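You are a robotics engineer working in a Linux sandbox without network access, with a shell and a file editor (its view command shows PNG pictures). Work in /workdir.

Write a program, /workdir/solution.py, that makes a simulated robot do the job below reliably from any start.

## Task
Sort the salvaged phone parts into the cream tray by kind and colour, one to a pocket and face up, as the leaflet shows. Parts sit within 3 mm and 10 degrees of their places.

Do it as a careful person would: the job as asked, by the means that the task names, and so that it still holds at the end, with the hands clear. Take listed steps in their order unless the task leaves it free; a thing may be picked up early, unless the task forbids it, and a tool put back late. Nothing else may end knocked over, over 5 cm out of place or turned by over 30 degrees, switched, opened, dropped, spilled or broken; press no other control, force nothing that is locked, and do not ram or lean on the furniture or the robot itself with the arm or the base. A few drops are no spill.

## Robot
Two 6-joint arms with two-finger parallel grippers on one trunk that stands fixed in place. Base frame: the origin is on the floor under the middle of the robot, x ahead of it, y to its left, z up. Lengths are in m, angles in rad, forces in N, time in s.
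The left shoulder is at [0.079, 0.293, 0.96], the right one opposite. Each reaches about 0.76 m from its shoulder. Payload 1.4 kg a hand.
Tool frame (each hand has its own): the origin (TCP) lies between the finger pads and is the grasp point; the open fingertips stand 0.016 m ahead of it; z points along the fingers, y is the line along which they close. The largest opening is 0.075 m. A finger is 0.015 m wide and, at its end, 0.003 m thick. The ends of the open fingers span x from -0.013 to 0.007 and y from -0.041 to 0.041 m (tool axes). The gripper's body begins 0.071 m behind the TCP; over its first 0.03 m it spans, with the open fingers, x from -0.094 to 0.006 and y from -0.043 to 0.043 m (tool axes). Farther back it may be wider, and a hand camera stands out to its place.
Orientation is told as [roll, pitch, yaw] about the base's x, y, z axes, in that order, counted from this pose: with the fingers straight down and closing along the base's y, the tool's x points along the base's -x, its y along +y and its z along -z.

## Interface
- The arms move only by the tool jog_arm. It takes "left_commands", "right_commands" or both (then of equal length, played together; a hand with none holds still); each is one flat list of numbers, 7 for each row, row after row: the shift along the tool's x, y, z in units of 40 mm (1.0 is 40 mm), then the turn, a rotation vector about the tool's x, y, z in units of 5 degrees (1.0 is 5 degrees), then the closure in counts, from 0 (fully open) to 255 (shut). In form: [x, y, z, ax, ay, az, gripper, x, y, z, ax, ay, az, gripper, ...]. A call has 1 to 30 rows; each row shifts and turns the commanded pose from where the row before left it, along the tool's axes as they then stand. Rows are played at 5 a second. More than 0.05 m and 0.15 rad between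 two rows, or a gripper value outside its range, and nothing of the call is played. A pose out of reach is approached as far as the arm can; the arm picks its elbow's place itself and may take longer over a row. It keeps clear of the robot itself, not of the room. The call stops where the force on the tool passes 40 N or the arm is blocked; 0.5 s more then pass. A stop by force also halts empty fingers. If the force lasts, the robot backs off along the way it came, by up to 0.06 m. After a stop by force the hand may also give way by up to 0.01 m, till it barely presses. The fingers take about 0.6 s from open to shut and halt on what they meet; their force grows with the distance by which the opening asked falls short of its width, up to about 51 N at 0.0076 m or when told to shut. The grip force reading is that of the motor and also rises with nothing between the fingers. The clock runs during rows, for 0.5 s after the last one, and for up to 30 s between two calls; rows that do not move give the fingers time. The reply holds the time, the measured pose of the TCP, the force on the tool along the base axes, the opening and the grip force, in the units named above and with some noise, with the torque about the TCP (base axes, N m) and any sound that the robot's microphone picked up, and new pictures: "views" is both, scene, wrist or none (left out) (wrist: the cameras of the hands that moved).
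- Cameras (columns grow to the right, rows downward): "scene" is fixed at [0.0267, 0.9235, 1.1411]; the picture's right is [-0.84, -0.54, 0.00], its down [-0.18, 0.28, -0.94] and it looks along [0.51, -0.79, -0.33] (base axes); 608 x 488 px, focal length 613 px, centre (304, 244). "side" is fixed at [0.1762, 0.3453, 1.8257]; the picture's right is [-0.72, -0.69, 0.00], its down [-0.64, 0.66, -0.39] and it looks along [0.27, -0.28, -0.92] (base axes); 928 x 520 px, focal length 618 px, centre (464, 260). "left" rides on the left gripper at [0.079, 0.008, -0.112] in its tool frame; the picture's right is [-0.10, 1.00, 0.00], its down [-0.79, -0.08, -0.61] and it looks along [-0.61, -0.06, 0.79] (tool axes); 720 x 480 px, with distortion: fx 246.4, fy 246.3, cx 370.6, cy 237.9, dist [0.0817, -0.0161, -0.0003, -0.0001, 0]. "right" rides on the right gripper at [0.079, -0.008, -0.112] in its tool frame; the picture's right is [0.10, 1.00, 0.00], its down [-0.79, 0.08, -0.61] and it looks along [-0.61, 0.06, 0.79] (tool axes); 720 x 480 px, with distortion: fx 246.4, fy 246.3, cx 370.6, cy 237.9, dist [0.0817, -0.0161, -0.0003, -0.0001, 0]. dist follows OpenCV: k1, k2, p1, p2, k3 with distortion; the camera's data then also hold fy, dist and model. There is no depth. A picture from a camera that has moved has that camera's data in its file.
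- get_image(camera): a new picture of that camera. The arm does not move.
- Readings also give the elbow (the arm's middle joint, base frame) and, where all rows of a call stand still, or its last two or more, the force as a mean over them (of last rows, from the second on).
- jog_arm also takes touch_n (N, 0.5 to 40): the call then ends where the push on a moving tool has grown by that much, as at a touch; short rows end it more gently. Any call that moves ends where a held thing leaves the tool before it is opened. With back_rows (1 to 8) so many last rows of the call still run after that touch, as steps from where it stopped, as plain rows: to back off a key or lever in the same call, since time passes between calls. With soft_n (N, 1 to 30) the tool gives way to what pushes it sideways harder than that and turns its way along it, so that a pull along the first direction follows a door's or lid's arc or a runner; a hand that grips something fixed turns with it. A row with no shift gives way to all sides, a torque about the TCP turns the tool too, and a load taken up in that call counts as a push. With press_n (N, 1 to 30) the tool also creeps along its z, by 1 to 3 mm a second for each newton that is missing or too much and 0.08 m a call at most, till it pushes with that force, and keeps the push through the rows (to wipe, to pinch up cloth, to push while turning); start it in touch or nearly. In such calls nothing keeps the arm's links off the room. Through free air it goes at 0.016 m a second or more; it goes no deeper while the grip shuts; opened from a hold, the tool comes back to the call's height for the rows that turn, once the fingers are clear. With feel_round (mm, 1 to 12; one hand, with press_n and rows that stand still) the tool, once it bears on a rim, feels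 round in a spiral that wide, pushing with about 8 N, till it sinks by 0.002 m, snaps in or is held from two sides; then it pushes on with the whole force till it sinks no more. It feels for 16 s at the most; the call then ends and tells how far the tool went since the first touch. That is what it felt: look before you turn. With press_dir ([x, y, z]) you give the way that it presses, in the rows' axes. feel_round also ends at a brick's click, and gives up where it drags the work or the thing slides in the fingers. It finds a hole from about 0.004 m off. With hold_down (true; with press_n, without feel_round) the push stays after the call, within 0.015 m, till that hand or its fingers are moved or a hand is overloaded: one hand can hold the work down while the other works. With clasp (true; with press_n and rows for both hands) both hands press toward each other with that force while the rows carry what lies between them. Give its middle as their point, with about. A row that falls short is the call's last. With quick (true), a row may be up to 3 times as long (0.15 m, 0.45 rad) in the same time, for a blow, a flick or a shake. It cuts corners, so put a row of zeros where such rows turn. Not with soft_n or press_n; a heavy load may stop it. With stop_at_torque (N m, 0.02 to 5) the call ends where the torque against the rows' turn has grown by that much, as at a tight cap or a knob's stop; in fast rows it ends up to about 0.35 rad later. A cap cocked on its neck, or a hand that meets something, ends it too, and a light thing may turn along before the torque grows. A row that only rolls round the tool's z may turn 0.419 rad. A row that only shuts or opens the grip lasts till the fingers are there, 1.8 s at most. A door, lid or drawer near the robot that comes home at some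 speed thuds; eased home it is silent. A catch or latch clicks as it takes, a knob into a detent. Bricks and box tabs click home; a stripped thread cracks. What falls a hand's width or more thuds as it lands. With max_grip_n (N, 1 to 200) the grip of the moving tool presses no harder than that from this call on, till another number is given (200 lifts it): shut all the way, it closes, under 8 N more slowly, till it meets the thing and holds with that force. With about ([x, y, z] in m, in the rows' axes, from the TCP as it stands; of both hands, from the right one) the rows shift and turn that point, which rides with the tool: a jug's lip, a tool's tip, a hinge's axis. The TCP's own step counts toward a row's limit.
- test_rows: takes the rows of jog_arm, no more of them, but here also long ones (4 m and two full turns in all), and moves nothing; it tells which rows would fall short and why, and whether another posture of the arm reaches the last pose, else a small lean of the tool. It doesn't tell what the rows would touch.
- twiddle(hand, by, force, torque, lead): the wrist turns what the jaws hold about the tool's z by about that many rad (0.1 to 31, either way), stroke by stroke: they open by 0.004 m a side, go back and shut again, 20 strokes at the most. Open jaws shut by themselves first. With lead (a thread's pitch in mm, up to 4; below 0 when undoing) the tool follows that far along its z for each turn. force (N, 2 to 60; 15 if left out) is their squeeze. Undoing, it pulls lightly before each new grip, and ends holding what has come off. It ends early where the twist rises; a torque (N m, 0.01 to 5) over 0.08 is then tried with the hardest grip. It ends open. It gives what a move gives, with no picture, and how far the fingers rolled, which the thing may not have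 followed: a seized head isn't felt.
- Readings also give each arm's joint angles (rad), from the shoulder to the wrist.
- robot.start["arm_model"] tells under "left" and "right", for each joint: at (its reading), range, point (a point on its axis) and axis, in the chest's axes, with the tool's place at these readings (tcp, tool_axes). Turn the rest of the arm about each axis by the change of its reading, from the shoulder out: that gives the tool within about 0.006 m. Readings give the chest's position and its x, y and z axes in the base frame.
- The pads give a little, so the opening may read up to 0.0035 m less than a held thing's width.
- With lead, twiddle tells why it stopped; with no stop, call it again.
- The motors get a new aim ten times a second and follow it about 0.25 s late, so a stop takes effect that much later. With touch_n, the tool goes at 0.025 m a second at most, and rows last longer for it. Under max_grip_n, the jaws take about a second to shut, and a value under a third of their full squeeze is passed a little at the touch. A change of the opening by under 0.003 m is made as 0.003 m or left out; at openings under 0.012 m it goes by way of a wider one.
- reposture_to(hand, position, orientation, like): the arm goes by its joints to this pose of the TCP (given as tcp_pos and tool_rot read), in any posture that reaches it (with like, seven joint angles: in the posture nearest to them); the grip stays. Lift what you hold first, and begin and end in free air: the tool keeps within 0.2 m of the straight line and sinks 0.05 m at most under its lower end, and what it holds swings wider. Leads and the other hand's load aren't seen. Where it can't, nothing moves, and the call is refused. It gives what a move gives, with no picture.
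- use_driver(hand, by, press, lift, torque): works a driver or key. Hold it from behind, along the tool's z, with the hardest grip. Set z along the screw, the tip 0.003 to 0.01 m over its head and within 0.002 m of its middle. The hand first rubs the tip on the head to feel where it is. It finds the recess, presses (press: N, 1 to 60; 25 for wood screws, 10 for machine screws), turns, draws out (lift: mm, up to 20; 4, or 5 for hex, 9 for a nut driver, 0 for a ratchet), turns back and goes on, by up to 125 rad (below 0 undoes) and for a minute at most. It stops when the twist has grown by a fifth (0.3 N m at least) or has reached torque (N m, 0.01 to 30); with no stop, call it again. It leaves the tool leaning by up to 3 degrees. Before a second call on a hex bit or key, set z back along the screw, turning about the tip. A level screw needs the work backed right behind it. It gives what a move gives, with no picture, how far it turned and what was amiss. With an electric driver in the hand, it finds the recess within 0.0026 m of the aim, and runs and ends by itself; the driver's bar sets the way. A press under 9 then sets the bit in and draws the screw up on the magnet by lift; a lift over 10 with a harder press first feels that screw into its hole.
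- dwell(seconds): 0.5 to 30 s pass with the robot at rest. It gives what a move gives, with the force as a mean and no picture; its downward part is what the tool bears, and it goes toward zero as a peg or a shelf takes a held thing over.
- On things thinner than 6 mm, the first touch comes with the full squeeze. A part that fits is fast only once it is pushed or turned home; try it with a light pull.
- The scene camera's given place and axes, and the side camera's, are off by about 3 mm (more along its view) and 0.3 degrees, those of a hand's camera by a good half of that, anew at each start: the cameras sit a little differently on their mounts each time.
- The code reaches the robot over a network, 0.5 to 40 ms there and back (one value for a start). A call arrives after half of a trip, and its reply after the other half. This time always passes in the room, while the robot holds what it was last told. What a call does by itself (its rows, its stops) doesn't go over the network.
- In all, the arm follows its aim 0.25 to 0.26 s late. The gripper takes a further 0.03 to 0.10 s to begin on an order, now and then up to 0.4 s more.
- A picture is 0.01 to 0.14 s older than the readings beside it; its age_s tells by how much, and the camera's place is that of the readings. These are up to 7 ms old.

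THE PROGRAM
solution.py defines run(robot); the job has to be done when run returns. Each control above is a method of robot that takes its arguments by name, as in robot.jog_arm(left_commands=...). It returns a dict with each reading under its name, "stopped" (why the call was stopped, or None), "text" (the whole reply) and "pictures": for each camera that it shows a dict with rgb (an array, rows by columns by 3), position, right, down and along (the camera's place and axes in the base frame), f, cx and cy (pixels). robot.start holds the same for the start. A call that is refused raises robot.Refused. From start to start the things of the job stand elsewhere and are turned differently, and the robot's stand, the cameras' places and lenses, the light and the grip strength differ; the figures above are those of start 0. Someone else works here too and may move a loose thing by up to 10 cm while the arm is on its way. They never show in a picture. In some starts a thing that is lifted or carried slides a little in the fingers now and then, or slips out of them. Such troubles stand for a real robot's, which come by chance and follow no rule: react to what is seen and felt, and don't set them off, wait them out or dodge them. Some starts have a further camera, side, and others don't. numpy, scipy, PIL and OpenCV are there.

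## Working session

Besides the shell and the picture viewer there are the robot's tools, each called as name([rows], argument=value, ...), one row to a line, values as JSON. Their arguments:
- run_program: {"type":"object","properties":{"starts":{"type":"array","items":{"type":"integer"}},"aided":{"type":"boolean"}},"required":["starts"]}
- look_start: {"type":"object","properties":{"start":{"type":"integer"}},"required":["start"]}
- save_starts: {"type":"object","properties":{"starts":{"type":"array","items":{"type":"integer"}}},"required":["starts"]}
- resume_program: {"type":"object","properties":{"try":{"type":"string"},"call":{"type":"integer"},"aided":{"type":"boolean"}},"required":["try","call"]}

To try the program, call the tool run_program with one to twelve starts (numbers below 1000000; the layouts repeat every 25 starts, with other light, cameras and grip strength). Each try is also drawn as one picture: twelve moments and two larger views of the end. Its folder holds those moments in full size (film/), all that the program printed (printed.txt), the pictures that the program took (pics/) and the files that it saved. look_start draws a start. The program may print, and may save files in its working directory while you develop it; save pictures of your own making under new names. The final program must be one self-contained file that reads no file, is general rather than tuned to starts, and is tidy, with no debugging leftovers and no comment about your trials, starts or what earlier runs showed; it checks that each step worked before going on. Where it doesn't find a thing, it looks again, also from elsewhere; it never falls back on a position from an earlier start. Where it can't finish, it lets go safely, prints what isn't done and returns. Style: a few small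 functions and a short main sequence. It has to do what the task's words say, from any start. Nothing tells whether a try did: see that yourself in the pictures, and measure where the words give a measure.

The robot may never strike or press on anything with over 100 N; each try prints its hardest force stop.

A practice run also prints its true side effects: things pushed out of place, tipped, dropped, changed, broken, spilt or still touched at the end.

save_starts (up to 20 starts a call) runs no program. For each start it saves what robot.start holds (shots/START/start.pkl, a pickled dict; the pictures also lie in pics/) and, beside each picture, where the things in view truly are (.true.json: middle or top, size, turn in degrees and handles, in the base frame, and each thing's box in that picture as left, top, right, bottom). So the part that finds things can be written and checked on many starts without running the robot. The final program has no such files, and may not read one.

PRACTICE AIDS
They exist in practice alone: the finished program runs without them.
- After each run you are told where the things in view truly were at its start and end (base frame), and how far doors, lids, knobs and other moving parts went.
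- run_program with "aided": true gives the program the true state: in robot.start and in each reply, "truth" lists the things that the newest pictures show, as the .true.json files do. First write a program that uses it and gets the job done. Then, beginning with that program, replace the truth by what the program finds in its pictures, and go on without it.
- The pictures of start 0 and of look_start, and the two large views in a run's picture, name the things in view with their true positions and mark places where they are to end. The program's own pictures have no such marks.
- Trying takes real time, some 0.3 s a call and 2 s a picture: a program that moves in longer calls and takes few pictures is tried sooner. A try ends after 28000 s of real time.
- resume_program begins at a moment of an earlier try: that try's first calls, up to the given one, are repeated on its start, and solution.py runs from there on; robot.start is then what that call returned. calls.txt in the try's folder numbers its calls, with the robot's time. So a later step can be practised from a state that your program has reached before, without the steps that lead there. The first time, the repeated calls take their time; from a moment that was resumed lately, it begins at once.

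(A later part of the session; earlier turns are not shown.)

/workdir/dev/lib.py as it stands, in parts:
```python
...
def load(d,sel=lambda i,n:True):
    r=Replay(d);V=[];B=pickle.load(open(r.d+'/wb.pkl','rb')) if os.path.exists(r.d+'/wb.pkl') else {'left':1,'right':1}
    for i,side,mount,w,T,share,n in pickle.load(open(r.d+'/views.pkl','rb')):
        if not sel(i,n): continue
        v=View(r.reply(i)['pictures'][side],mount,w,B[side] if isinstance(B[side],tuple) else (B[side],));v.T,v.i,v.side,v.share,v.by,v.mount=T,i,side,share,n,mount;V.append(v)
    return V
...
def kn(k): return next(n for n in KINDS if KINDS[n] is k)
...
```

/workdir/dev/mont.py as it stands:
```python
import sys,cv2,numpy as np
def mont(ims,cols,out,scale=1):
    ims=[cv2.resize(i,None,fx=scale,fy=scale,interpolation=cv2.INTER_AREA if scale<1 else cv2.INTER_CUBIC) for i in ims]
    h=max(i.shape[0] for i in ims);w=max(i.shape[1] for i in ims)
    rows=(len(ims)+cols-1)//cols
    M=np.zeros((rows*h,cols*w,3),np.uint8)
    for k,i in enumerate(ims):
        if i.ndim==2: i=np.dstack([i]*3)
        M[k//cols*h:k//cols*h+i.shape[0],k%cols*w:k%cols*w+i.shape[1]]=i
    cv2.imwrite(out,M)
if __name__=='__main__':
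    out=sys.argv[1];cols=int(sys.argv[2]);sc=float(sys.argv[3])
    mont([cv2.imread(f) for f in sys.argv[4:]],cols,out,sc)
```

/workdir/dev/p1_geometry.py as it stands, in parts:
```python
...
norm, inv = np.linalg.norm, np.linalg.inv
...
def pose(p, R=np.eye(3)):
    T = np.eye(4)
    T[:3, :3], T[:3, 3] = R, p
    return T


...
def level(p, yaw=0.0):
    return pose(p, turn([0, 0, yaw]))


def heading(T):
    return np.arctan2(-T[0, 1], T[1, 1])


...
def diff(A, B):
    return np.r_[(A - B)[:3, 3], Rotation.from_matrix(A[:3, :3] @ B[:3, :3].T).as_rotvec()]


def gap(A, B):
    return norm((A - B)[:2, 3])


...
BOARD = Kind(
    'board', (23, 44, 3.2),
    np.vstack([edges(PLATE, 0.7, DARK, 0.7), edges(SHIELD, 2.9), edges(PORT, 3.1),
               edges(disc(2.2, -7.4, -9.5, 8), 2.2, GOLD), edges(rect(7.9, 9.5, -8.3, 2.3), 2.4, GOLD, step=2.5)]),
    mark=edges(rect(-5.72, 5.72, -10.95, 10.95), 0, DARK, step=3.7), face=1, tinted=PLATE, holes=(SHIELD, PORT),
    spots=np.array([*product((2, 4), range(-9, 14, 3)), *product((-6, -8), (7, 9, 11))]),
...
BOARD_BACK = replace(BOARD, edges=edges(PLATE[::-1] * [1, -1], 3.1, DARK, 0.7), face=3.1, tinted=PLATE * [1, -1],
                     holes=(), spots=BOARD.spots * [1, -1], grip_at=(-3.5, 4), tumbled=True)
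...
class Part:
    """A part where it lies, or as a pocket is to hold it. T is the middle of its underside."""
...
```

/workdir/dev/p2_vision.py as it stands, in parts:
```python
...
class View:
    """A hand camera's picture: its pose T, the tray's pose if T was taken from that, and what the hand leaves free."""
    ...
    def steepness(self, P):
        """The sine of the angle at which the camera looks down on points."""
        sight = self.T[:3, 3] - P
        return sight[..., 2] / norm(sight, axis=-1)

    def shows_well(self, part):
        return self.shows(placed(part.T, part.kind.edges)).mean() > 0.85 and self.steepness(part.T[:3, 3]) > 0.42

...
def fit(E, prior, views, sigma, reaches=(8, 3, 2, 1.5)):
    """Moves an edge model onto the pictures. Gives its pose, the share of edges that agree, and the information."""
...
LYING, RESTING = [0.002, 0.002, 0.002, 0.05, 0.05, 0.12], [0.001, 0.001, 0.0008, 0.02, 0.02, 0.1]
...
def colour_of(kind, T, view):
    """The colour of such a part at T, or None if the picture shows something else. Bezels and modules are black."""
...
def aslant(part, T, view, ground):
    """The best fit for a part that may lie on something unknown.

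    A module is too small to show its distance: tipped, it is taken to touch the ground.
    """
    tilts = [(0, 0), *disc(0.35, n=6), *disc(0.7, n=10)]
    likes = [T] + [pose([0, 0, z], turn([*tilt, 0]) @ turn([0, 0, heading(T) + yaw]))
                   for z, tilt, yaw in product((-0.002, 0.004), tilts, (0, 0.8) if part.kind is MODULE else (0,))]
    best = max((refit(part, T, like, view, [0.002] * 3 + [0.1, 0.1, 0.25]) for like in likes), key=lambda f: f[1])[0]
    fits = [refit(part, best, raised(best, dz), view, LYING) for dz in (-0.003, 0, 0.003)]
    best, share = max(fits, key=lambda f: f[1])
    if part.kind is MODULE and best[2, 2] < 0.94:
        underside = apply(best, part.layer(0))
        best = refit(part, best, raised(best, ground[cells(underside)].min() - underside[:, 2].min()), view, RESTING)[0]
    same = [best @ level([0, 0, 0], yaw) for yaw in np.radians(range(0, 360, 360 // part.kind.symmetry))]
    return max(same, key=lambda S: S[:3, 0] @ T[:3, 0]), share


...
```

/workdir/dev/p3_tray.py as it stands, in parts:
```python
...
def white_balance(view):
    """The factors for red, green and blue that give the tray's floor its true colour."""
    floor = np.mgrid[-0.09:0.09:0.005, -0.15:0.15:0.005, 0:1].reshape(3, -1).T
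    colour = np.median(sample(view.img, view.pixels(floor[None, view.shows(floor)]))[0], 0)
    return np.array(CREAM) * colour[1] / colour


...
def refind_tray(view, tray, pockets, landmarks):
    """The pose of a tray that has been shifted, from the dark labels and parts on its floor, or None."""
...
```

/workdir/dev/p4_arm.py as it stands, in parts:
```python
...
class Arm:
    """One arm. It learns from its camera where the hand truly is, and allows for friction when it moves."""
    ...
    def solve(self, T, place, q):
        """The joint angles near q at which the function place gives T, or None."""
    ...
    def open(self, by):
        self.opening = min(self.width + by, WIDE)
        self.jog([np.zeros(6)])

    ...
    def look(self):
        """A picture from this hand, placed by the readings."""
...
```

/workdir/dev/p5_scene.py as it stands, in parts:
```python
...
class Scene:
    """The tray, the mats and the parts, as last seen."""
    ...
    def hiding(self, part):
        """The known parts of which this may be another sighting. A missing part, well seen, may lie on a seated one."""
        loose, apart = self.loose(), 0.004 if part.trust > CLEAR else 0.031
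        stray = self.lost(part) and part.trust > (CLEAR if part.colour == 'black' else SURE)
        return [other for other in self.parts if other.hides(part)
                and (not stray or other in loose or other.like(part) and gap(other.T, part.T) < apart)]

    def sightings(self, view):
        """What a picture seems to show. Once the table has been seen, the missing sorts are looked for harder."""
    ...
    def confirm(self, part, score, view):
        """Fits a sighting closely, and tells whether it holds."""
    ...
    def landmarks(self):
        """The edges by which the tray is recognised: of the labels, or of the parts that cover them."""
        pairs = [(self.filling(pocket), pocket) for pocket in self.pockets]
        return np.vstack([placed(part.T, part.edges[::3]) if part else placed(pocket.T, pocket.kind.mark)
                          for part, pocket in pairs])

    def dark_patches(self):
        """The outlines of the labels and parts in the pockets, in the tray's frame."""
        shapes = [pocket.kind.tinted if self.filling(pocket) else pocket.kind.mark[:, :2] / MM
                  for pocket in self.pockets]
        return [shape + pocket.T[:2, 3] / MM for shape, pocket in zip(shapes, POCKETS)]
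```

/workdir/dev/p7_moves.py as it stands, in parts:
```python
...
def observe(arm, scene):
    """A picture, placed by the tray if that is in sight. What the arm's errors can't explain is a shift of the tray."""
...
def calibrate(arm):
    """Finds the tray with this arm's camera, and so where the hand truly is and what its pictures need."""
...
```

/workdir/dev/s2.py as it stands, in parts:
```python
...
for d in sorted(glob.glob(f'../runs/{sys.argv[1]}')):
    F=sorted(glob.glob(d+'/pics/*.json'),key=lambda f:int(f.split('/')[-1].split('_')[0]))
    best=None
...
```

View /workdir/dev/m1.png

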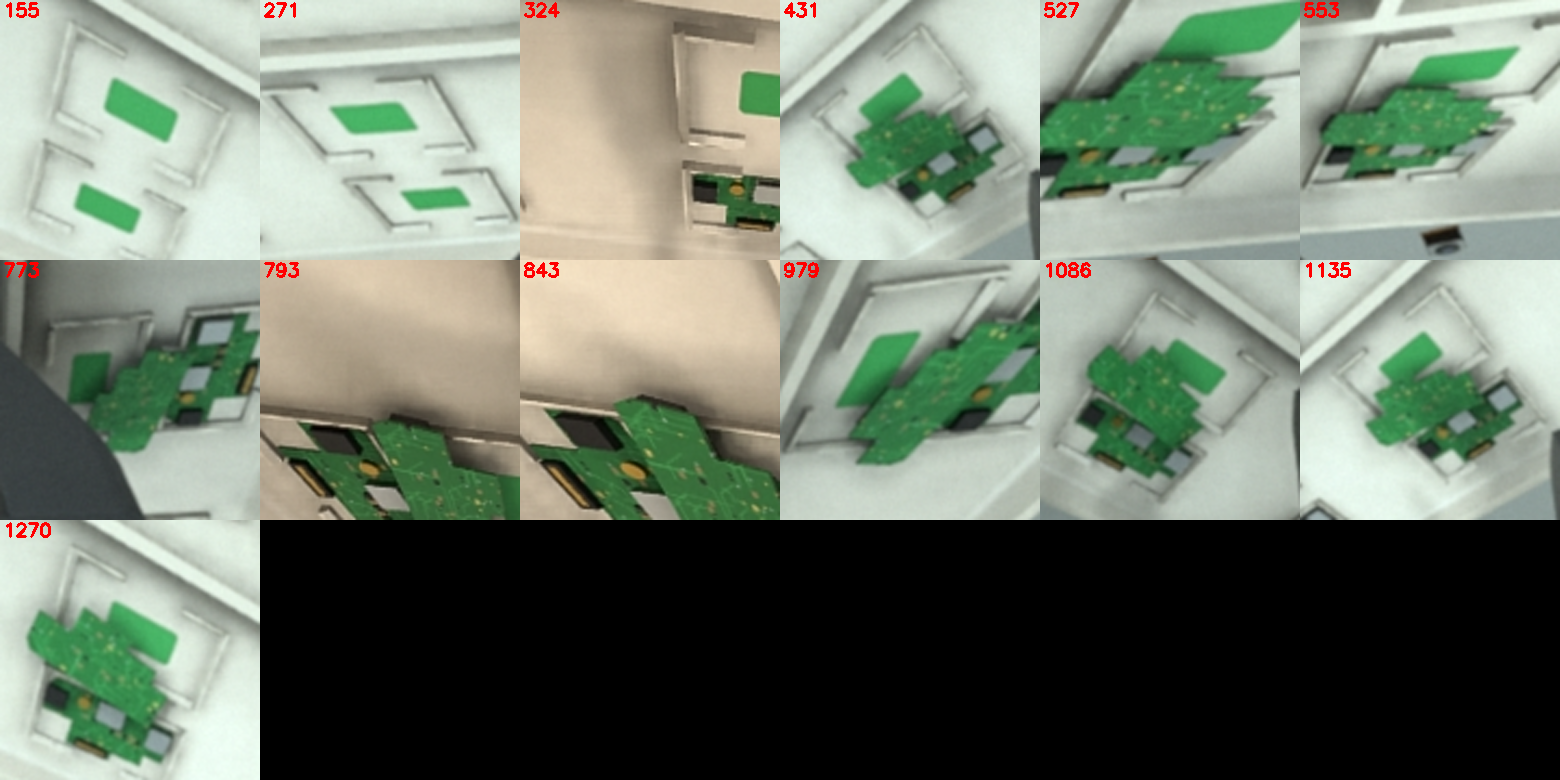

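```bash
cd /workdir/dev; cat > s22.py <<'E'
from lib import *
import json
d='../runs/054_start194';O=pose([.4297,.1097,.727])
start=pickle.load(open('../shots/319/start.pkl','rb'))
class R: pass
r=R();r.start=start;A={s:Arm(r,s) for s in('left','right')}
def scene(n):
    S=Scene();S.surveys=2
    S.parts=[replace(p,trust=.7) for k,p in enumerate(S.pockets) if k in n];S.dropped=[replace(S.pockets[3])];return S
truth=inv(O)@level([.490,.102,.7305],np.radians(-10))
V=[]
for f in sorted(glob.glob(d+'/pics/*.json'),key=lambda f:int(f.split('/')[-1].split('_')[0])):
    i,side=f.split('/')[-1][:-5].split('_');i=int(i)
    if i<1000: continue
    c=json.load(open(f));c['rgb']=np.ascontiguousarray(cv2.imread(f[:-4]+'png')[...,::-1])
    v=View(c,A[side].given_mount,.075);v.T=inv(O)@v.T
    if not v.shows_well(Part(BOARD,'green',truth)) or gap(v.T,truth)>.2: continue
    S=scene([k for k in range(20) if k!=3]);L=S.landmarks()
    T=refind_tray(v,np.eye(4),S.dark_patches(),L)
    if T is None: print(i,'no tray');continue
    T,share,_=fit(L,T,[v],[.004]*3+[.03]*3,(12,8,5,3,2,1.5));v.T=inv(T)@v.T
    P=v.T;v=View(c,A[side].given_mount,.075,(white_balance(v),0));v.T=P;v.i=i;v.side=side;V.append(v);print(i,side,round(share,2),flush=True)
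    if len(V)>=10: break
pickle.dump(V,open('v194.pkl','wb'))
E
timeout 400 python s22.py; cat > s23.py <<'E'
from lib import *
V=pickle.load(open('v194.pkl','rb'));O=pose([.4297,.1097,.727]);truth=inv(O)@level([.490,.102,.7305],np.radians(-10))
def scene():
    S=Scene();S.surveys=2
    S.parts=[replace(p,trust=.7) for k,p in enumerate(S.pockets) if k!=3];S.dropped=[replace(S.pockets[3])];return S
for v in V:
    S=scene();print('view',v.i,round(float(v.steepness(truth[:3,3])),2))
    for yaw in(0,np.pi):
        T,s,_=fit(BOARD_BACK.edges,truth@level([0,0,0],yaw),[v],np.multiply(LYING,1.5),(8,5,3,2,1.5));print('    best fit',round(s,2),diff(T,truth)*1e3,colour_of(BOARD_BACK,T,v))
    for part,score in S.sightings(v):
        if gap(part.T,truth)<.025 and part.kind.name=='board' and gap(part.T,S.pockets[2].T)>.004:
            t=part.trust;h=[round(o.trust,2) for o in S.hiding(part)];ok=S.confirm(part,score,v);print('  ',kn(part.kind),part.colour,diff(part.T,truth)*1e3,'score',round(score,2),'trust',round(t,2),round(part.trust,2),h,ok)
E
timeout 170 python s23.py
```

```text
1030 no tray
1058 no tray
1083 no tray
1086 no tray
1088 no tray
1092 no tray
1096 no tray
1101 no tray
1107 no tray
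1135 no tray
1160 no tray
1164 no tray
1169 no tray
1175 no tray
1202 no tray
1227 no tray
1231 no tray
1236 no tray
1242 no tray
1270 no tray
1294 no tray
1298 no tray
1303 no tray
```

save_starts(starts=[194,204])

```text
shots/194: start.pkl, pics/000_scene.true.json, pics/000_right.true.json, pics/000_left.true.json, pics/000_side.true.json
shots/204: start.pkl, pics/000_scene.true.json, pics/000_right.true.json, pics/000_left.true.json, pics/000_side.true.json
```

```bash
cd /workdir/dev; cat > s22.py <<'E'
from lib import *
import json,lib
d='../runs/054_start194'
class R:
    def get_image(s,camera): return {'pictures':{camera:s.pic}}
r=R();r.start=pickle.load(open('../shots/194/start.pkl','rb'));A={s:Arm(r,s) for s in('left','right')}
truth=level([.490-.4297,.102-.1097,.0035],np.radians(-10))
V=[];S=Scene();Arm.go=lambda *a,**k:True;n={'left':0,'right':0}
for f in sorted(glob.glob(d+'/pics/*.json'),key=lambda f:int(f.split('/')[-1].split('_')[0])):
    i,side=f.split('/')[-1][:-5].split('_');i=int(i)
    if i==0 or 75<i<1000: continue
    if i>=1000 and not S.parts: S.parts=[replace(p,trust=.7) for k,p in enumerate(S.pockets) if k!=3]
    c=json.load(open(f));c['rgb']=np.ascontiguousarray(cv2.imread(f[:-4]+'png')[...,::-1]);r.pic=c;a=A[side]
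    F=View(c).T@inv(a.given_mount);dx,dy=(F[:3,3]-a.points[0])[:2];az=np.arctan2(dy,dx)
    q=a.solve(F,a.forward,np.array([-az*a.sign,.8,1.4,.5,1.57,((heading(F)-az+np.pi)%(2*np.pi)-np.pi)*a.sign]))
    if q is None: continue
    a.q=q;a.fix=np.eye(4)
    if not a.calibrated: print(i,side,calibrate(a),a.corrections);continue
    if i>=1000 and not a.look().shows_well(Part(BOARD,'green',truth)): continue
    v=observe(a,S);v.i=i;v.side=side
    if i>=1000 and v.tray is not None and gap(v.T,truth)<.22: V.append(v);print(i,side,flush=True)
    if len(V)>=12: break
pickle.dump(V,open('v194.pkl','wb'))
E
timeout 300 python s22.py;timeout 270 python s23.py
```

```text
8 left True (array([1.1, 1. , 1. ]), np.float64(0.8085540019536426))
45 right True (array([1., 1., 1.]), np.float64(0.0))
1030 left
1058 right
1083 left
1086 left
1088 left
1092 left
1094 left
1096 left
1101 right
1105 right
1107 right
1135 left
view 1030 0.91
    best fit 0.34 [  3.    0.1  -0.6 -50.  176.2  35.3] green
    best fit 0.54 [  -0.2    0.7    0.    15.1   31.  3134.5] green
   board_back green [   0.6    0.3   -1.6  -14.    42.1 3129.7] score 0.52 trust 0.26 0.26 [0.7] False
   board green [   2.9   -0.3   -0.4    1.8   -1.2 3107.5] score 0.54 trust 0.54 0.12 [] False
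   board_back green [   0.     0.6   -0.4   -0.6   14.3 3139.1] score 0.72 trust 0.72 0.38 [] False
view 1058 0.66
    best fit 0.32 [   1.3   -0.5    3.7  152.  -101.3   24. ] green
    best fit 0.52 [   -1.     -0.7     0.3   -33.6    49.3 -3138. ] green
   board green [   6.8   10.4   -2.7  -21.8  -49.8 -299.6] score 0.44 trust 0.12 0.12 [0.7] False
   board green [    9.2     2.5    -0.4     1.7    10.9 -2710.7] score 0.54 trust 0.54 0.17 [] True
   board green [  6.5   0.6  -0.4   5.9  -1.1 126.9] score 0.53 trust 0.53 0.16 [] True
   board_back green [  -0.3    0.2   -0.4   -4.7  -16.8 3139.8] score 0.67 trust 0.67 0.33 [] False
view 1083 0.53
    best fit 0.34 [ 4.2  0.1  1.7 -5.9 -4.4 24.3] green
    best fit 0.47 [  -1.1    1.    -0.8 -157.5   67.7 3090.5] green
   board_back green [   -4.8    -9.2     0.2     3.5   -18.6 -1536.6] score 0.51 trust 0.2 0.16 [] False
   board green [  22.2   -5.2   -3.3   53.9   35.9 -640.9] score 0.43 trust 0.13 0.13 [0.7] False
   board green [ 11.7  -0.4  -0.3 -19.1 -23.   45. ] score 0.55 trust 0.55 0.12 [] False
   board_back green [   -1.      0.8    -0.5    21.9   -19.3 -3130.2] score 0.68 trust 0.68 0.27 [] False
view 1086 0.89
    best fit 0.36 [  2.2   0.1   0.8   5.9 187.  109.7] green
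    best fit 0.59 [  -0.5    0.7    0.1   -3.3   12.3 3134.2] green
   board_back green [    0.4     1.3    -2.      4.8    43.1 -3132.4] score 0.56 trust 0.31 0.31 [0.7] False
   board green [   2.8    0.9   -0.3    4.4   -6.5 -128.3] score 0.56 trust 0.56 0.13 [] False
   board_back green [  -0.3    0.9   -0.5    1.9   -2.9 3139.9] score 0.69 trust 0.69 0.39 [] False
view 1088 0.85
    best fit 0.25 [  3.5   1.   -1.1 -23.8 139.3 209.7] green
    best fit 0.49 [   -0.4     1.4     0.8   100.8    32.  -3118.5] green
   board green [  6.9  -1.3  -0.7   6.5  -2.4 166.6] score 0.56 trust 0.56 0.19 [] True
   board_back green [  -0.3    0.9   -0.6   -5.7   -5.2 3137.9] score 0.71 trust 0.71 0.34 [] False
view 1092 0.76
    best fit 0.3 [  0.1  -1.6  -1.1 117.   61.3 -70.3] green
    best fit 0.48 [  -0.8    2.8    0.5   69.   137.4 3080.5] green
   board green [    9.6     6.9    -0.4     1.    -17.5 -2687.1] score 0.56 trust 0.56 0.17 [] True
   board green [    0.6    -1.8    -0.6    -4.1    17.6 -3101.9] score 0.53 trust 0.53 0.15 [] True
   board_back green [  -0.2    0.8   -0.5   -4.    16.2 3132. ] score 0.69 trust 0.69 0.32 [] False
view 1094 0.68
    best fit 0.46 [  1.7   1.2   0.3 -61.9  99.7 137.8] green
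    best fit 0.58 [  -1.6    1.3   -0.2  -64.7   22.1 3134.6] green
   board_back green [   0.4    0.8   -2.1  -69.5   25.3 3132. ] score 0.52 trust 0.29 0.29 [0.7] False
   board_back green [    1.6    -4.5    -3.6     2.3   -54.7 -1662.9] score 0.52 trust 0.18 0.18 [0.7] False
   board green [   4.3   -5.4   -3.1    4.   -47.7 1740.2] score 0.5 trust 0.15 0.15 [0.7] False
   board green [   4.7    8.5   -3.1    5.4  -12.1 2691.5] score 0.42 trust 0.12 0.12 [0.7] False
   board black [ -26.8  -10.1    2.6  134.7  102.3 1662.4] score 0.39 trust 0.11 0.09 [] False
   board green [   -1.8    -0.3    -0.5     0.8    -1.6 -2936.8] score 0.59 trust 0.59 0.17 [] True
   board_back green [  -1.4    1.3   -0.3  -22.2    8.9 3137.1] score 0.69 trust 0.69 0.38 [] False
view 1096 0.88
    best fit 0.34 [  2.9   1.2   0.3 -49.1 175.9 192.7] green
    best fit 0.58 [  -0.8    1.2    0.8   -7.8    8.6 3132.8] green
   board_back green [   0.4    0.7   -1.6  -24.8   40.1 3123.6] score 0.52 trust 0.28 0.28 [0.7] False
   board green [  6.9  -0.7  -0.5   1.7  -4.  185.9] score 0.56 trust 0.56 0.16 [] True
   board_back green [  -0.3    0.9   -0.3   -4.9    8.5 3133.5] score 0.7 trust 0.7 0.39 [] False
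view 1101 0.66
    best fit 0.4 [ 1.2 -1.1  0.7 29.1 37.1 -5.9] green
    best fit 0.52 [  -1.7   -0.5    0.5  -35.   -38.7 3128.4] green
   board green [   3.6    1.    -0.4   -8.3  -33.1 3058.8] score 0.54 trust 0.54 0.12 [] False
   board green [  6.6   0.9  -0.6   7.   -6.9 147.6] score 0.53 trust 0.53 0.15 [] False
   board_back green [  -1.     0.2   -0.3  -15.9  -25.7 3128.3] score 0.66 trust 0.66 0.33 [] False
view 1105 0.69
    best fit 0.39 [  1.2  -0.6   1.4  16.1 146.  213.3] green
    best fit 0.61 [  -2.2    0.     0.9  -42.2  -15.5 3123.8] green
   board_back green [    1.5    -9.1    -4.7    10.3   -16.  -1603.4] score 0.5 trust 0.14 0.14 [0.7] False
   board green [   5.     8.2   -2.7   34.4  -43.6 -798.5] score 0.43 trust 0.12 0.12 [0.7] False
   board green [  7.2   0.8  -0.3   6.1  -8.1 212.5] score 0.54 trust 0.54 0.14 [] False
   board_back green [  -1.4    0.4    0.1  -20.   -18.7 3124.8] score 0.67 trust 0.67 0.39 [] False
view 1107 0.83
    best fit 0.34 [  1.8  -0.1  -0.4  27.  153.3   8.7] green
    best fit 0.54 [  -1.1    0.     0.9  -34.2   25.  3129.9] green
   board green [   3.4    0.8   -0.1  -12.   -29.8 3044.9] score 0.56 trust 0.56 0.15 [] False
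   board_back green [  -0.5    0.5   -0.4    1.4   -6.1 3137.6] score 0.71 trust 0.71 0.36 [] False
view 1135 0.84
    best fit 0.37 [  3.2   0.7  -0.4 -53.5 161.4 174.7] green
    best fit 0.58 [  -0.4    0.8   -0.3  -11.1  -12.4 3135.6] green
   board_back green [   0.7   -0.2   -2.4  -26.7   15.4 3130. ] score 0.53 trust 0.3 0.3 [0.7] False
   board green [   4.3   -5.    -1.8  -47.7  -19.7 1732.6] score 0.5 trust 0.14 0.14 [0.7] False
   board green [  6.5  -0.9  -0.3  -7.3  -5.1 176.7] score 0.56 trust 0.56 0.18 [] True
   board_back green [  -0.4    0.8   -0.4   -0.6    2.7 3133.2] score 0.72 trust 0.72 0.42 [] False
```

```bash
cd /workdir/dev; cat p5_scene.py; cat s23.py
```

```text
# ---------------------------------------------------------------- what is known of the table

SURE, CLEAR = 0.25, 0.45  # degrees of trust in a sighting


def in_work_area(T):
    """Whether a place is near enough to the tray, and short of the leaflet with its pictures of parts."""
    x, y = T[:2, 3]
    return abs(y) < 0.5 and (x < 0.24 or abs(y) > 0.25)


class Scene:
    """The tray, the mats and the parts, as last seen."""

    def __init__(self):
        self.tray, self.pockets = np.eye(4), [replace(pocket) for pocket in POCKETS]
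        self.parts, self.dropped, self.examined, self.mats, self.surveys = [], [], [], {}, 0
        self.draw_ground()

    def draw_ground(self):
        """Maps the height of the table, the mats and the tray."""
        self.ground = np.full(MAP, TABLE, np.float32)
        layers = [(poly, T, z) for T in self.mats.values()
                  for poly, z in ((MAT, MAT_TOP), (RIBS[0], RIB_TOP), (RIBS[1], RIB_TOP))]
        layers += [(poly, self.tray, z) for poly, z in TERRACES] + [(poly, self.tray, 0.008) for poly in DIVIDERS]
        for pocket in self.pockets:
            x, y = np.array(pocket.kind.size[:2]) / 2
            layers += [(rect(-x - d, x + d, -y - d, y + d), pocket.T, z) for d, z in ((3, WALL), (1, 0))]
            layers += [] if pocket.kind.tall else [(rect(-x - 4, x + 4, -7, 7), pocket.T, 0)]  # gaps for the fingers
        for poly, T, z in layers:
            paint(self.ground, poly, T, z)

    def height(self, p):
        return self.ground[cells(p)]

    def in_tray(self, T):
        return (abs((inv(self.tray) @ T)[:2, 3]) < RIM.max(0) * MM).all()

    def was_examined(self, part):
        return any(gap(part.T, T) < 0.03 for T in self.examined)

    def move_tray(self, T):
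        for thing in self.pockets + [part for part in self.parts if self.in_tray(part.T)]:
            thing.T = T @ inv(self.tray) @ thing.T
        self.tray = T
        self.draw_ground()

    def locate(self, part, view, spread):
        in_pocket = any(gap(part.T, pocket.T) < 0.008 for pocket in self.pockets if part.like(pocket))
        enough = 0 if part.kind.tumbled else 0.5 if in_pocket else 0.7 if part.kind is MODULE else 0.55
        return locate(part, view, self.ground, spread, enough)

    def seated_unknown(self, view):
        """Parts that seem to lie in pockets that were taken for empty, as find_parts gives them."""
        pockets = [pocket for pocket in self.pockets if not self.filling(pocket) and view.shows_well(pocket)]
        shares = [fit(pocket.edges, pocket.T, [view], RESTING, (5, 3, 2, 1.5))[1] for pocket in pockets]
        return [(replace(pocket, trust=share ** 2), share) for pocket, share in zip(pockets, shares) if share > 0.5]

    def hiding(self, part):
        """The known parts of which this may be another sighting. A missing part, well seen, may lie on a seated one."""
        loose, apart = self.loose(), 0.004 if part.trust > CLEAR else 0.031
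        stray = self.lost(part) and part.trust > (CLEAR if part.colour == 'black' else SURE)
        return [other for other in self.parts if other.hides(part)
                and (not stray or other in loose or other.like(part) and gap(other.T, part.T) < apart)]

    def sightings(self, view):
        """What a picture seems to show. Once the table has been seen, the missing sorts are looked for harder."""
        lost = {str(pocket): pocket for pocket in POCKETS if self.surveys and self.lost(pocket)}.values()
        yield from self.seated_unknown(view) + find_parts(view, self.ground, {sort.kind.name for sort in lost})
        loose = self.loose()
        known = [(part.outline(1), raised(part.T, part.kind.face * MM))
                 for part in self.parts if part.trust > CLEAR or part not in loose]
        known += [(pocket.kind.mark[:, :2] / MM * 1.2, pocket.T) for pocket in self.pockets]
        for sort in lost:
            yield from find_strays(view, self.ground, sort, known) if not sort.kind.tall else ()

    def confirm(self, part, score, view):
        """Fits a sighting closely, and tells whether it holds."""
        if not in_work_area(part.T) or any(other.trust >= part.trust for other in self.hiding(part)):
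            return False
        part.T, share = self.locate(part, view, 0.001)
        part.colour, part.trust = colour_of(part.kind, part.T, view), share * max(score, share)
        least = CLEAR if part.kind in (BOARD_BACK, BEZEL_BACK) else SURE if self.was_examined(part) else 0.15
        return part.colour and view.shows_well(part) and part.trust > least

    def notice(self, views):
        """Adds the parts that these pictures show."""
        for view in views:
            for part, score in self.sightings(view):
                if self.confirm(part, score, view) and borne_out(part, views):
                    self.parts.append(part)
            self.weed()

    def weed(self):
        """Of two parts in one place the better stays, and of each sort only the best count as sure."""
        for part in sorted(self.forget(lambda part: True), key=lambda part: -part.trust):
            if not self.hiding(part):
                part.trust = part.trust if self.missing(part) else min(part.trust, SURE)
                self.parts.append(part)

    def forget(self, which):
        gone = list(filter(which, self.loose()))
        self.parts = [part for part in self.parts if part not in gone]
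        return gone

    def heights(self, without):
        """The ground with the other parts on it."""
        heights = self.ground.copy()
        for part in self.parts:
            if part is not without and part.trust > SURE:
                top = apply(part.T, part.layer(part.kind.size[2]))
                np.maximum.at(heights, cells(top), top[:, 2].astype(np.float32))
        return heights

    def rooms(self, T):
        """How far beside a part the fingers may come down. In the tray they must not get outside a pocket's walls."""
        return (0.002,) if self.in_tray(T) else (0.005, 0.003)

    def under_rim(self, part):
        return part.T[2, 3] < TABLE + 0.003 and self.height(apply(part.T, part.layer(0, 1))).max() > 0.009

    def way_out(self, part):
        """A short level shift that takes a part away from the higher things round it, if there are any."""
        near = part.layer(0, 8) @ part.T[:3, :3].T
        higher = np.maximum(self.heights(part)[cells(near + part.T[:3, 3])] - part.T[2, 3] - 0.002, 0)
        return -0.012 * unit(higher @ near * [1, 1, 0])

    def filling(self, pocket):
        """The part that lies rightly in this pocket, or None."""
        return next((part for part in self.parts if part.trust > SURE and part.fills(pocket)), None)

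    def missing(self, part):
        """How many parts of this sort are not known for sure."""
        return sum(map(part.like, POCKETS)) - sum(other.like(part) and other.trust > SURE for other in self.parts)

    def was_dropped(self, part):
        return any(map(part.like, self.dropped))

    def lost(self, part):
        """Whether a part of this sort is missing, or has not been seen clearly since it was dropped."""
        return self.missing(part) or self.was_dropped(part) and any(
            other.like(part) and SURE < other.trust < CLEAR for other in self.loose())

    def loose(self):
        seated = [self.filling(pocket) for pocket in self.pockets]
        return [part for part in self.parts if part not in seated]

    def in_the_way(self, part, pocket):
        """A loose part that lies on this part or its pocket, or close beside them and higher."""
        return next((other for other in self.loose() if other is not part and other.trust > SURE and (
            other.touches(pocket, 6) or other.touches(part, 6) and other.top > part.top + 0.0015)), None)

    def cover(self):
        """A module on or beside a rib, where it might lie on another part."""
        modules = [part for part in self.loose() if part.kind.tall and part.trust > SURE and not self.in_tray(part.T)
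                   and np.isclose(self.height(apply(part.T, part.layer(0, 12))), RIB_TOP).any()]
        return max(modules, key=lambda part: part.T[2, 3], default=None)

    def landmarks(self):
        """The edges by which the tray is recognised: of the labels, or of the parts that cover them."""
        pairs = [(self.filling(pocket), pocket) for pocket in self.pockets]
        return np.vstack([placed(part.T, part.edges[::3]) if part else placed(pocket.T, pocket.kind.mark)
                          for part, pocket in pairs])

    def dark_patches(self):
        """The outlines of the labels and parts in the pockets, in the tray's frame."""
        shapes = [pocket.kind.tinted if self.filling(pocket) else pocket.kind.mark[:, :2] / MM
                  for pocket in self.pockets]
        return [shape + pocket.T[:2, 3] / MM for shape, pocket in zip(shapes, POCKETS)]
from lib import *
V=pickle.load(open('v194.pkl','rb'));O=pose([.4297,.1097,.727]);truth=inv(O)@level([.490,.102,.7305],np.radians(-10))
def scene():
    S=Scene();S.surveys=2
    S.parts=[replace(p,trust=.7) for k,p in enumerate(S.pockets) if k!=3];S.dropped=[replace(S.pockets[3])];return S
for v in V:
    S=scene();print('view',v.i,round(float(v.steepness(truth[:3,3])),2))
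    for yaw in(0,np.pi):
        T,s,_=fit(BOARD_BACK.edges,truth@level([0,0,0],yaw),[v],np.multiply(LYING,1.5),(8,5,3,2,1.5));print('    best fit',round(s,2),diff(T,truth)*1e3,colour_of(BOARD_BACK,T,v))
    for part,score in S.sightings(v):
        if gap(part.T,truth)<.025 and part.kind.name=='board' and gap(part.T,S.pockets[2].T)>.004:
            t=part.trust;h=[round(o.trust,2) for o in S.hiding(part)];ok=S.confirm(part,score,v);print('  ',kn(part.kind),part.colour,diff(part.T,truth)*1e3,'score',round(score,2),'trust',round(t,2),round(part.trust,2),h,ok)
```

```bash
cd /workdir/dev; cat p4_arm.py; diff <(cat p[0-9]_*.py) bak/v21/solution_final.py 2>/dev/null | head -40; ls bak/v21
```

```text
# ---------------------------------------------------------------- arms

JOINTS = [0, 1, 3, 4, 5, 6]
DOWN = np.diag([-1.0, 1.0, -1.0])
TRUNK, WIDE, GRIP_FORCE, WORK_HEIGHT = 0.2, 0.075, 12, 0.727
LEAFLET = 0.16  # the least distance of its foot from the middle of the tray
# In the tool's frame: the fingers' foremost corner, the camera, the hand's underside, and what comes nearest the trunk.
TIP, CAMERA = np.array([0.007, 0, 0.016]), np.array([0.079, 0, -0.112])
BELLY = np.array([(-0.092 * t - 0.008, y, 0.015 - 0.083 * t)
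                  for t in np.linspace(0.5, 1, 10) for y in np.linspace(-0.045, 0.045, 15)])
BULK = np.array([(x, y, z) for x, z in ((0.06, -0.15), (-0.1, -0.1)) for y in (-0.02, 0.02)])
# How far friction and weight keep each joint off its aim, how unevenly it stops, and the play in the first joint.
LAG, SAG = np.array([4.5, 18.5, 8.5, 6, 7, 7]) / 1000, np.array([0, 4, 0, 1, 0, 0]) / 1000
SCATTER, BACKLASH = np.array([2, 3, 4.5, 3, 2.5, 2]) / 1000, 0.0033
# An arm's reading errors: six joint offsets, the hand's pose on the wrist, the size of the play, the place of the base.
ERROR_SIGMA = np.r_[[0.015] * 6, [0.005] * 3, [0.04] * 3, 0.4, 0.2, 0.2, 0.005]
DRIFT = np.diag((np.minimum(ERROR_SIGMA, 0.015) / 3) ** 2)  # how much they may have changed if a picture disagrees
FOUND = 0.42  # the share of a model's edges that must agree with a picture
MODEL_NOISE = np.diag(np.square([0.0008] * 3 + [0.0035] * 3))


def hand(tip, yaw=0.0, lean=0.0):
    """The tool's pose with the fingertips at tip, pointing down and, by lean, ahead."""
    R = turn([0, 0, yaw]) @ turn([0, -lean, 0]) @ DOWN
    return pose(np.asarray(tip) - R @ TIP, R)


def hindmost(T):
    return apply(T, BULK)[:, 0].min()


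def foremost(T):
    """How far ahead the foot of the leaflet, which leans back, would have to stand to touch the hand."""
    return (apply(T, np.vstack([TIP, BELLY])) @ [1, 0, -0.53]).max()


def withdrawn(T):
    """T, drawn back and a little outward, to where the hand can swing across in front of the leaflet."""
    return pose((foremost(T) - LEAFLET + 0.06) * np.array([-1, 0.2 * np.sign(T[1, 3]), 0])) @ T


class Arm:
    """One arm. It learns from its camera where the hand truly is, and allows for friction when it moves."""

    def __init__(self, robot, side):
        self.robot, self.side, self.sign = robot, side, 1 if side == 'left' else -1
        model = robot.start['arm_model'][side]
        chest = framed(robot.start['chest position'], robot.start['chest axes'])
        self.zero, self.limits = np.array(model['at'])[JOINTS], np.array(model['range'])[JOINTS]
        self.points = apply(chest, np.array(model['point'])[JOINTS])
        self.axes = np.array(model['axis'])[JOINTS] @ chest[:3, :3].T
        self.axes /= norm(self.axes, axis=1, keepdims=True)
        self.tool = chest @ framed(model['tcp'], model['tool_axes'])
        self.errors, self.doubt = np.r_[np.zeros(15), -WORK_HEIGHT], np.diag(ERROR_SIGMA ** 2)
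        self.fix, self.slack, self.opening, self.q = np.eye(4), 0.0, WIDE, self.zero
        self.parked = self.calibrated = False
        self.read(robot.start)
        self.aim, self.steps, self.urge, self.mishaps, self.corrections = self.q, 0, np.zeros(6), [], ()
        self.mount = self.given_mount = inv(self.forward(self.q)[0]) @ View(robot.start['pictures'][side]).T

    def forward(self, q):
        """The tool's pose as read at the joint angles q, and its Jacobian."""
        T, axes, points = np.eye(4), [], []
        for R, axis, point in zip(turn(self.axes * (q - self.zero)[:, None]), self.axes, self.points):
            axes.append(T[:3, :3] @ axis)
            points.append(apply(T, point))
            T = T @ pose(point - R @ point, R)
        T = T @ self.tool
        return T, np.hstack([np.cross(axes, T[:3, 3] - points), axes]).T

    def model(self, q, slack, errors):
        """The hand's pose at the readings q, given the play and the reading errors."""
        T, J = self.forward(q + errors[:6] + np.eye(6)[0] * slack * (1 + errors[12]))
        return pose(errors[13:]) @ T @ moved(np.eye(4), errors[6:12]), J

    def true(self, q):
        """The best guess of the hand's pose: the model, corrected by the last picture."""
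        T, J = self.model(q, self.slack, self.errors)
        return self.fix @ T, J

    @property
    def T(self):
        return self.true(self.q)[0]

    @property
    def base(self):
        return self.errors[13:]

    def solve(self, T, place, q):
        """The joint angles near q at which the function place gives T, or None."""
        for _ in range(15):
            F, J = place(q)
            e = diff(T, F)
            if abs(e).max() < 2e-5:
                return q
            d = np.linalg.solve(J.T @ J + 1e-6 * np.eye(6), J.T @ e)
            q = np.clip(q + d / max(1, abs(d).max() / 0.7), *self.limits.T)

    def joints(self, T, margin=0.015):
        """The readings at which the hand is truly at T with the elbow bent, as a straight arm sways, or None."""
        dx, dy = (T[:3, 3] - self.base - self.points[0])[:2]
        azimuth = np.arctan2(dy, dx)
        roll = (heading(T) - azimuth + np.pi) % (2 * np.pi) - np.pi
        q = self.solve(T, self.true, np.array([-azimuth * self.sign, 0.8, 1.4, 0.5, 1.57, roll * self.sign]))
        inside = q is not None and (abs(q - self.limits.mean(1)) < np.ptp(self.limits, axis=1) / 2 - margin).all()
        if inside and q[2] > 0.42 + 2 * margin:
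            return q

    def strain(self, T):
        """How awkward a pose is: infinite out of reach or near leaflet, table or trunk, and higher after a mishap."""
        beyond = apply(T, TIP)[0] - 0.055
        near_leaflet = abs(T[1, 3]) < 0.25 and np.arcsin(T[0, 2]) < min(0.53, max(9 * beyond, 4 * beyond) - 0.02)
        near_table = T[2, 0] < -0.78 or apply(T, BELLY[-15:])[:, 2].min() < 0.018
        near_trunk = hindmost(T) - self.base[0] < TRUNK
        if near_leaflet or near_table or near_trunk or (q := self.joints(T, 0.12)) is None:
            return np.inf
        limits = (abs(2 * (q - self.limits.mean(1)) / np.ptp(self.limits, axis=1)) ** 4).sum() / 2
        mishaps = sum(np.exp(-norm(diff(T, M) * [20, 20, 0, 4, 4, 4]) ** 2) for M in self.mishaps)
        return limits + 0.25 / (q[2] - 0.4) + mishaps

    def read(self, reply):
        """Takes the joint angles from a reply, refined by the finer reading of the tool's pose."""
        R = Rotation.from_euler('xyz', reply[self.side + '_tool_rot']).as_matrix() @ DOWN
        T = pose(reply[self.side + '_tcp_pos'], R)
        q = np.array(reply[self.side + '_joint angles'])[JOINTS]
        F, J = self.forward(q)
        weights = np.array([20, 20, 20, 4, 4, 4])
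        A, b = np.vstack([J * weights[:, None], np.eye(6)]), np.r_[diff(T, F) * weights, np.zeros(6)]
        q = q + np.linalg.lstsq(A, b, rcond=None)[0]
        self.slack = np.clip(self.slack + self.q[0] - q[0], -BACKLASH, BACKLASH)
        self.q, self.width = q, reply[self.side + '_grip_width']

    def jog(self, steps, **options):
        """Plays these rows with the present opening. False if the arm was halted."""
        rows = [float(v) for step in steps for v in (*step, 255 * (1 - self.opening / WIDE))]
        try:
            reply = self.robot.jog_arm(**{self.side + '_commands': rows}, views='none', **options)
            self.read(reply)
            halted = reply['stopped'] or 'out of reach' in reply['text']
        except self.robot.Refused:
            halted = True
        if halted:
            self.aim, self.steps = self.q, 0
        return not halted

    def drive(self, aim):
        """Commands the pose of the joint angles aim, clear of the trunk and slowly near the ground. False if halted."""
        A, *rough, B = (self.forward(q)[0] for q in np.linspace(self.aim, aim, 7))
        landing = B[2, 3] < A[2, 3] and apply(self.true(aim)[0], TIP)[2] < 0.002
        pace = 0.0025 if landing else 0.012
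        sideways = 6 * max(map(gap, [A] + rough, rough + [B]))
        n = int(max(sideways / 0.035, abs(A - B)[2, 3] / pace, abs(aim - self.aim).sum() / 0.14)) + 1
        path = [self.forward(q)[0] for q in np.linspace(self.aim, aim, n + 1)]
        least = min(TRUNK + 0.005, hindmost(A), hindmost(B))
        path = [pose([max(0, least - hindmost(T)), 0, z - T[2, 3]]) @ T
                for T, z in zip(path, np.linspace(A[2, 3], B[2, 3], n + 1))]
        steps = [diff(inv(a) @ b, np.eye(4)) / ([0.04] * 3 + [np.radians(5)] * 3) for a, b in zip(path, path[1:] + [B])]
        self.aim = aim
        return all(self.jog(steps[i:i + 30]) for i in range(0, len(steps), 30))

    def step(self, change):
        """Turns the joints by change, allowing for friction, and learns from the result where the robot's aim lies."""
        way, before = np.sign(change) * (abs(change) > 0.001), self.q
        urge = np.maximum(self.urge * way, 0)
        if not self.drive(self.q + change + way * (LAG + urge) - SAG):
            return False
        turned = (self.q - before) * way > 0.001
        self.steps, self.urge = self.steps + 1, way * np.minimum(urge + 0.003, 0.018) * ~turned
        surprise = np.clip(self.q + way * LAG - SAG - self.aim, -0.02, 0.02)
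        self.aim = self.aim + turned * surprise * max(0.12, 1 / (self.steps + 0.5))
        return True

    def miss(self, T):
        """From the fingertips' pose to theirs at T."""
        return diff(T @ pose(TIP), self.T @ pose(TIP))

    def go(self, T, within=0.008, tries=4):
        """Moves to T. Once the tray's place is known, a long move from or to a pose far ahead avoids the leaflet."""
        if gap(T, self.T) > 0.05:
            self.fix = np.eye(4)
            for end in (self.T, T) if self.calibrated else ():
                q = self.joints(withdrawn(end)) if foremost(end) > LEAFLET - 0.025 else None
                if q is not None and not self.step(q - self.q):
                    return False
        for _ in range(tries):
            q = self.joints(T)
            if q is None or not self.step(q - self.q):
                return False
            if norm(self.miss(T)[:3]) < within:
                return True
        return False

    def settle(self, T, within, depth, tries=16):
        """Creeps up on T, to within so much sideways and in height. As joints stop unevenly, it turns few of them."""
        weights = 1 / np.array([within, within, depth, 0.05, 0.05, 0.045])
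        if norm(self.miss(T)[3:]) > 0.12 and not self.go(raised(T, 0.01)):
            return False
        for leeway in np.linspace(1, 1.7, tries):
            F, J = self.true(self.q)
            miss = self.miss(T) * weights
            if max(norm(miss[:2]), *abs(miss[2:])) < leeway:
                return True
            J = np.vstack([J[:3] + np.cross(J[3:].T, F[:3, :3] @ TIP).T, J[3:]]) * weights[:, None]
            changes = [np.linalg.pinv(J * used) @ miss * used for used in list(product((0, 1), repeat=6))[1:]]
            costs = [norm(miss - J @ d) ** 2 + norm(J * (SCATTER * (d != 0) + 0.1 * abs(d))) ** 2 / 2 for d in changes]
            if not self.step(changes[np.argmin(costs)]):
                break
        self.steps = 0
        return False

    def shut(self):
        self.opening = 0
        self.jog([np.zeros(6)], max_grip_n=GRIP_FORCE)

    def open(self, by):
        self.opening = min(self.width + by, WIDE)
        self.jog([np.zeros(6)])

    def reckoned(self, view):
        return self.model(view.q, view.slack, self.errors)[0]

    def look(self):
        """A picture from this hand, placed by the readings."""
        picture = self.robot.get_image(camera=self.side)['pictures'][self.side]
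        view = View(picture, self.mount, self.width, self.corrections)
        q = self.solve(view.T @ inv(self.given_mount), self.forward, self.q)
        view.q, view.slack = self.q if q is None else q, self.slack
        view.T = self.fix @ self.reckoned(view) @ self.mount
        return view

    def find_fingers(self, view):
        """Sets where the camera sits on the hand, from the outlines of the open fingers."""
        bare = View(view.lens)
        bare.T = self.given_mount
        T, share, _ = fit(finger_edges(self.width), np.eye(4), [bare], [0.002] * 3 + [0.003] * 3, (9, 3, 2, 1.5))
        if share > 0.6:
            view.T = view.T @ inv(self.mount) @ inv(T) @ self.given_mount
            self.mount = inv(T) @ self.given_mount
        return share > 0.6

    def sight(self, view, landmarks):
        """The hand's pose by the landmarks in a picture, the share that agree (None if few show), the information."""
        centre = pose((view.T @ inv(self.mount))[:3, 3])
        steepness = view.steepness(landmarks[:, :3]) * view.shows(landmarks)
        landmarks = landmarks[steepness > np.clip(np.sort(steepness)[-80], 0.25, 0.4)]
        if len(landmarks) < 40:
            return None, None, None
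        E, sigma = placed(inv(centre), landmarks), np.repeat([0.0025, 0.008], 3)
        near, far = (fit(E, centre, [view], sigma * spread, (*reaches, 5, 3, 2, 1.5))
                     for spread, reaches in ((1, [12]), (2, [20, 8])))
        T, share, H = far if far[1] > max(near[1] + 0.15, 0.5 if len(landmarks) > 100 else 0.65) else near
        return centre @ inv(T) @ view.T @ inv(self.mount), share, H

    def learn(self, view, seen, H, drift=0):
        """Updates the reading errors from the hand's pose, seen with information H. False if they can't explain it."""
        noise, errors, doubt = inv(H + np.eye(6)) + MODEL_NOISE, self.errors, self.doubt + drift
        for _ in range(4):
            F = self.model(view.q, view.slack, errors)[0]
            J = np.array([diff(self.model(view.q, view.slack, errors + d)[0], F) * 1e5 for d in np.eye(16) * 1e-5]).T
            surprise, weight = diff(seen, F) + J @ (errors - self.errors), inv(J @ doubt @ J.T + noise)
            gain = doubt @ J.T @ weight
            before, errors = errors, self.errors + gain @ surprise
            if abs(errors - before).max() < 0.005:
                break
        if surprise @ weight @ surprise > 40:
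            return False
        self.errors, self.doubt = errors, doubt - gain @ J @ doubt
        return True

    def adopt(self, view, seen, H):
        """Takes the hand's pose from a picture, as far as that tells it better than the readings."""
        F = self.reckoned(view)
        T = moved(F, np.linalg.solve(H + inv(MODEL_NOISE) / 2, H @ diff(seen, F)))
        view.T, self.fix = T @ self.mount, T @ inv(F)
735,736c735
<         self.fix, self.slack, self.opening, self.q = np.eye(4), 0.0, WIDE, self.zero
<         self.parked = self.calibrated = False
---
>         self.fix, self.slack, self.opening, self.q, self.parked = np.eye(4), 0.0, WIDE, self.zero, False
858c857
<         """Moves to T. Once the tray's place is known, a long move from or to a pose far ahead avoids the leaflet."""
---
>         """Moves to T. A long move goes round the leaflet if it begins or ends far ahead."""
861c860
<             for end in (self.T, T) if self.calibrated else ():
---
>             for end in (self.T, T):
1343c1342
<                 arm.corrections, arm.calibrated = (white_balance(view), sharpening(view)), True
---
>                 arm.corrections = white_balance(view), sharpening(view)
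p1_geometry.py
p2_vision.py
p3_tray.py
p4_arm.py
p5_scene.py
p6_plan.py
p7_moves.py
solution_final.py
```

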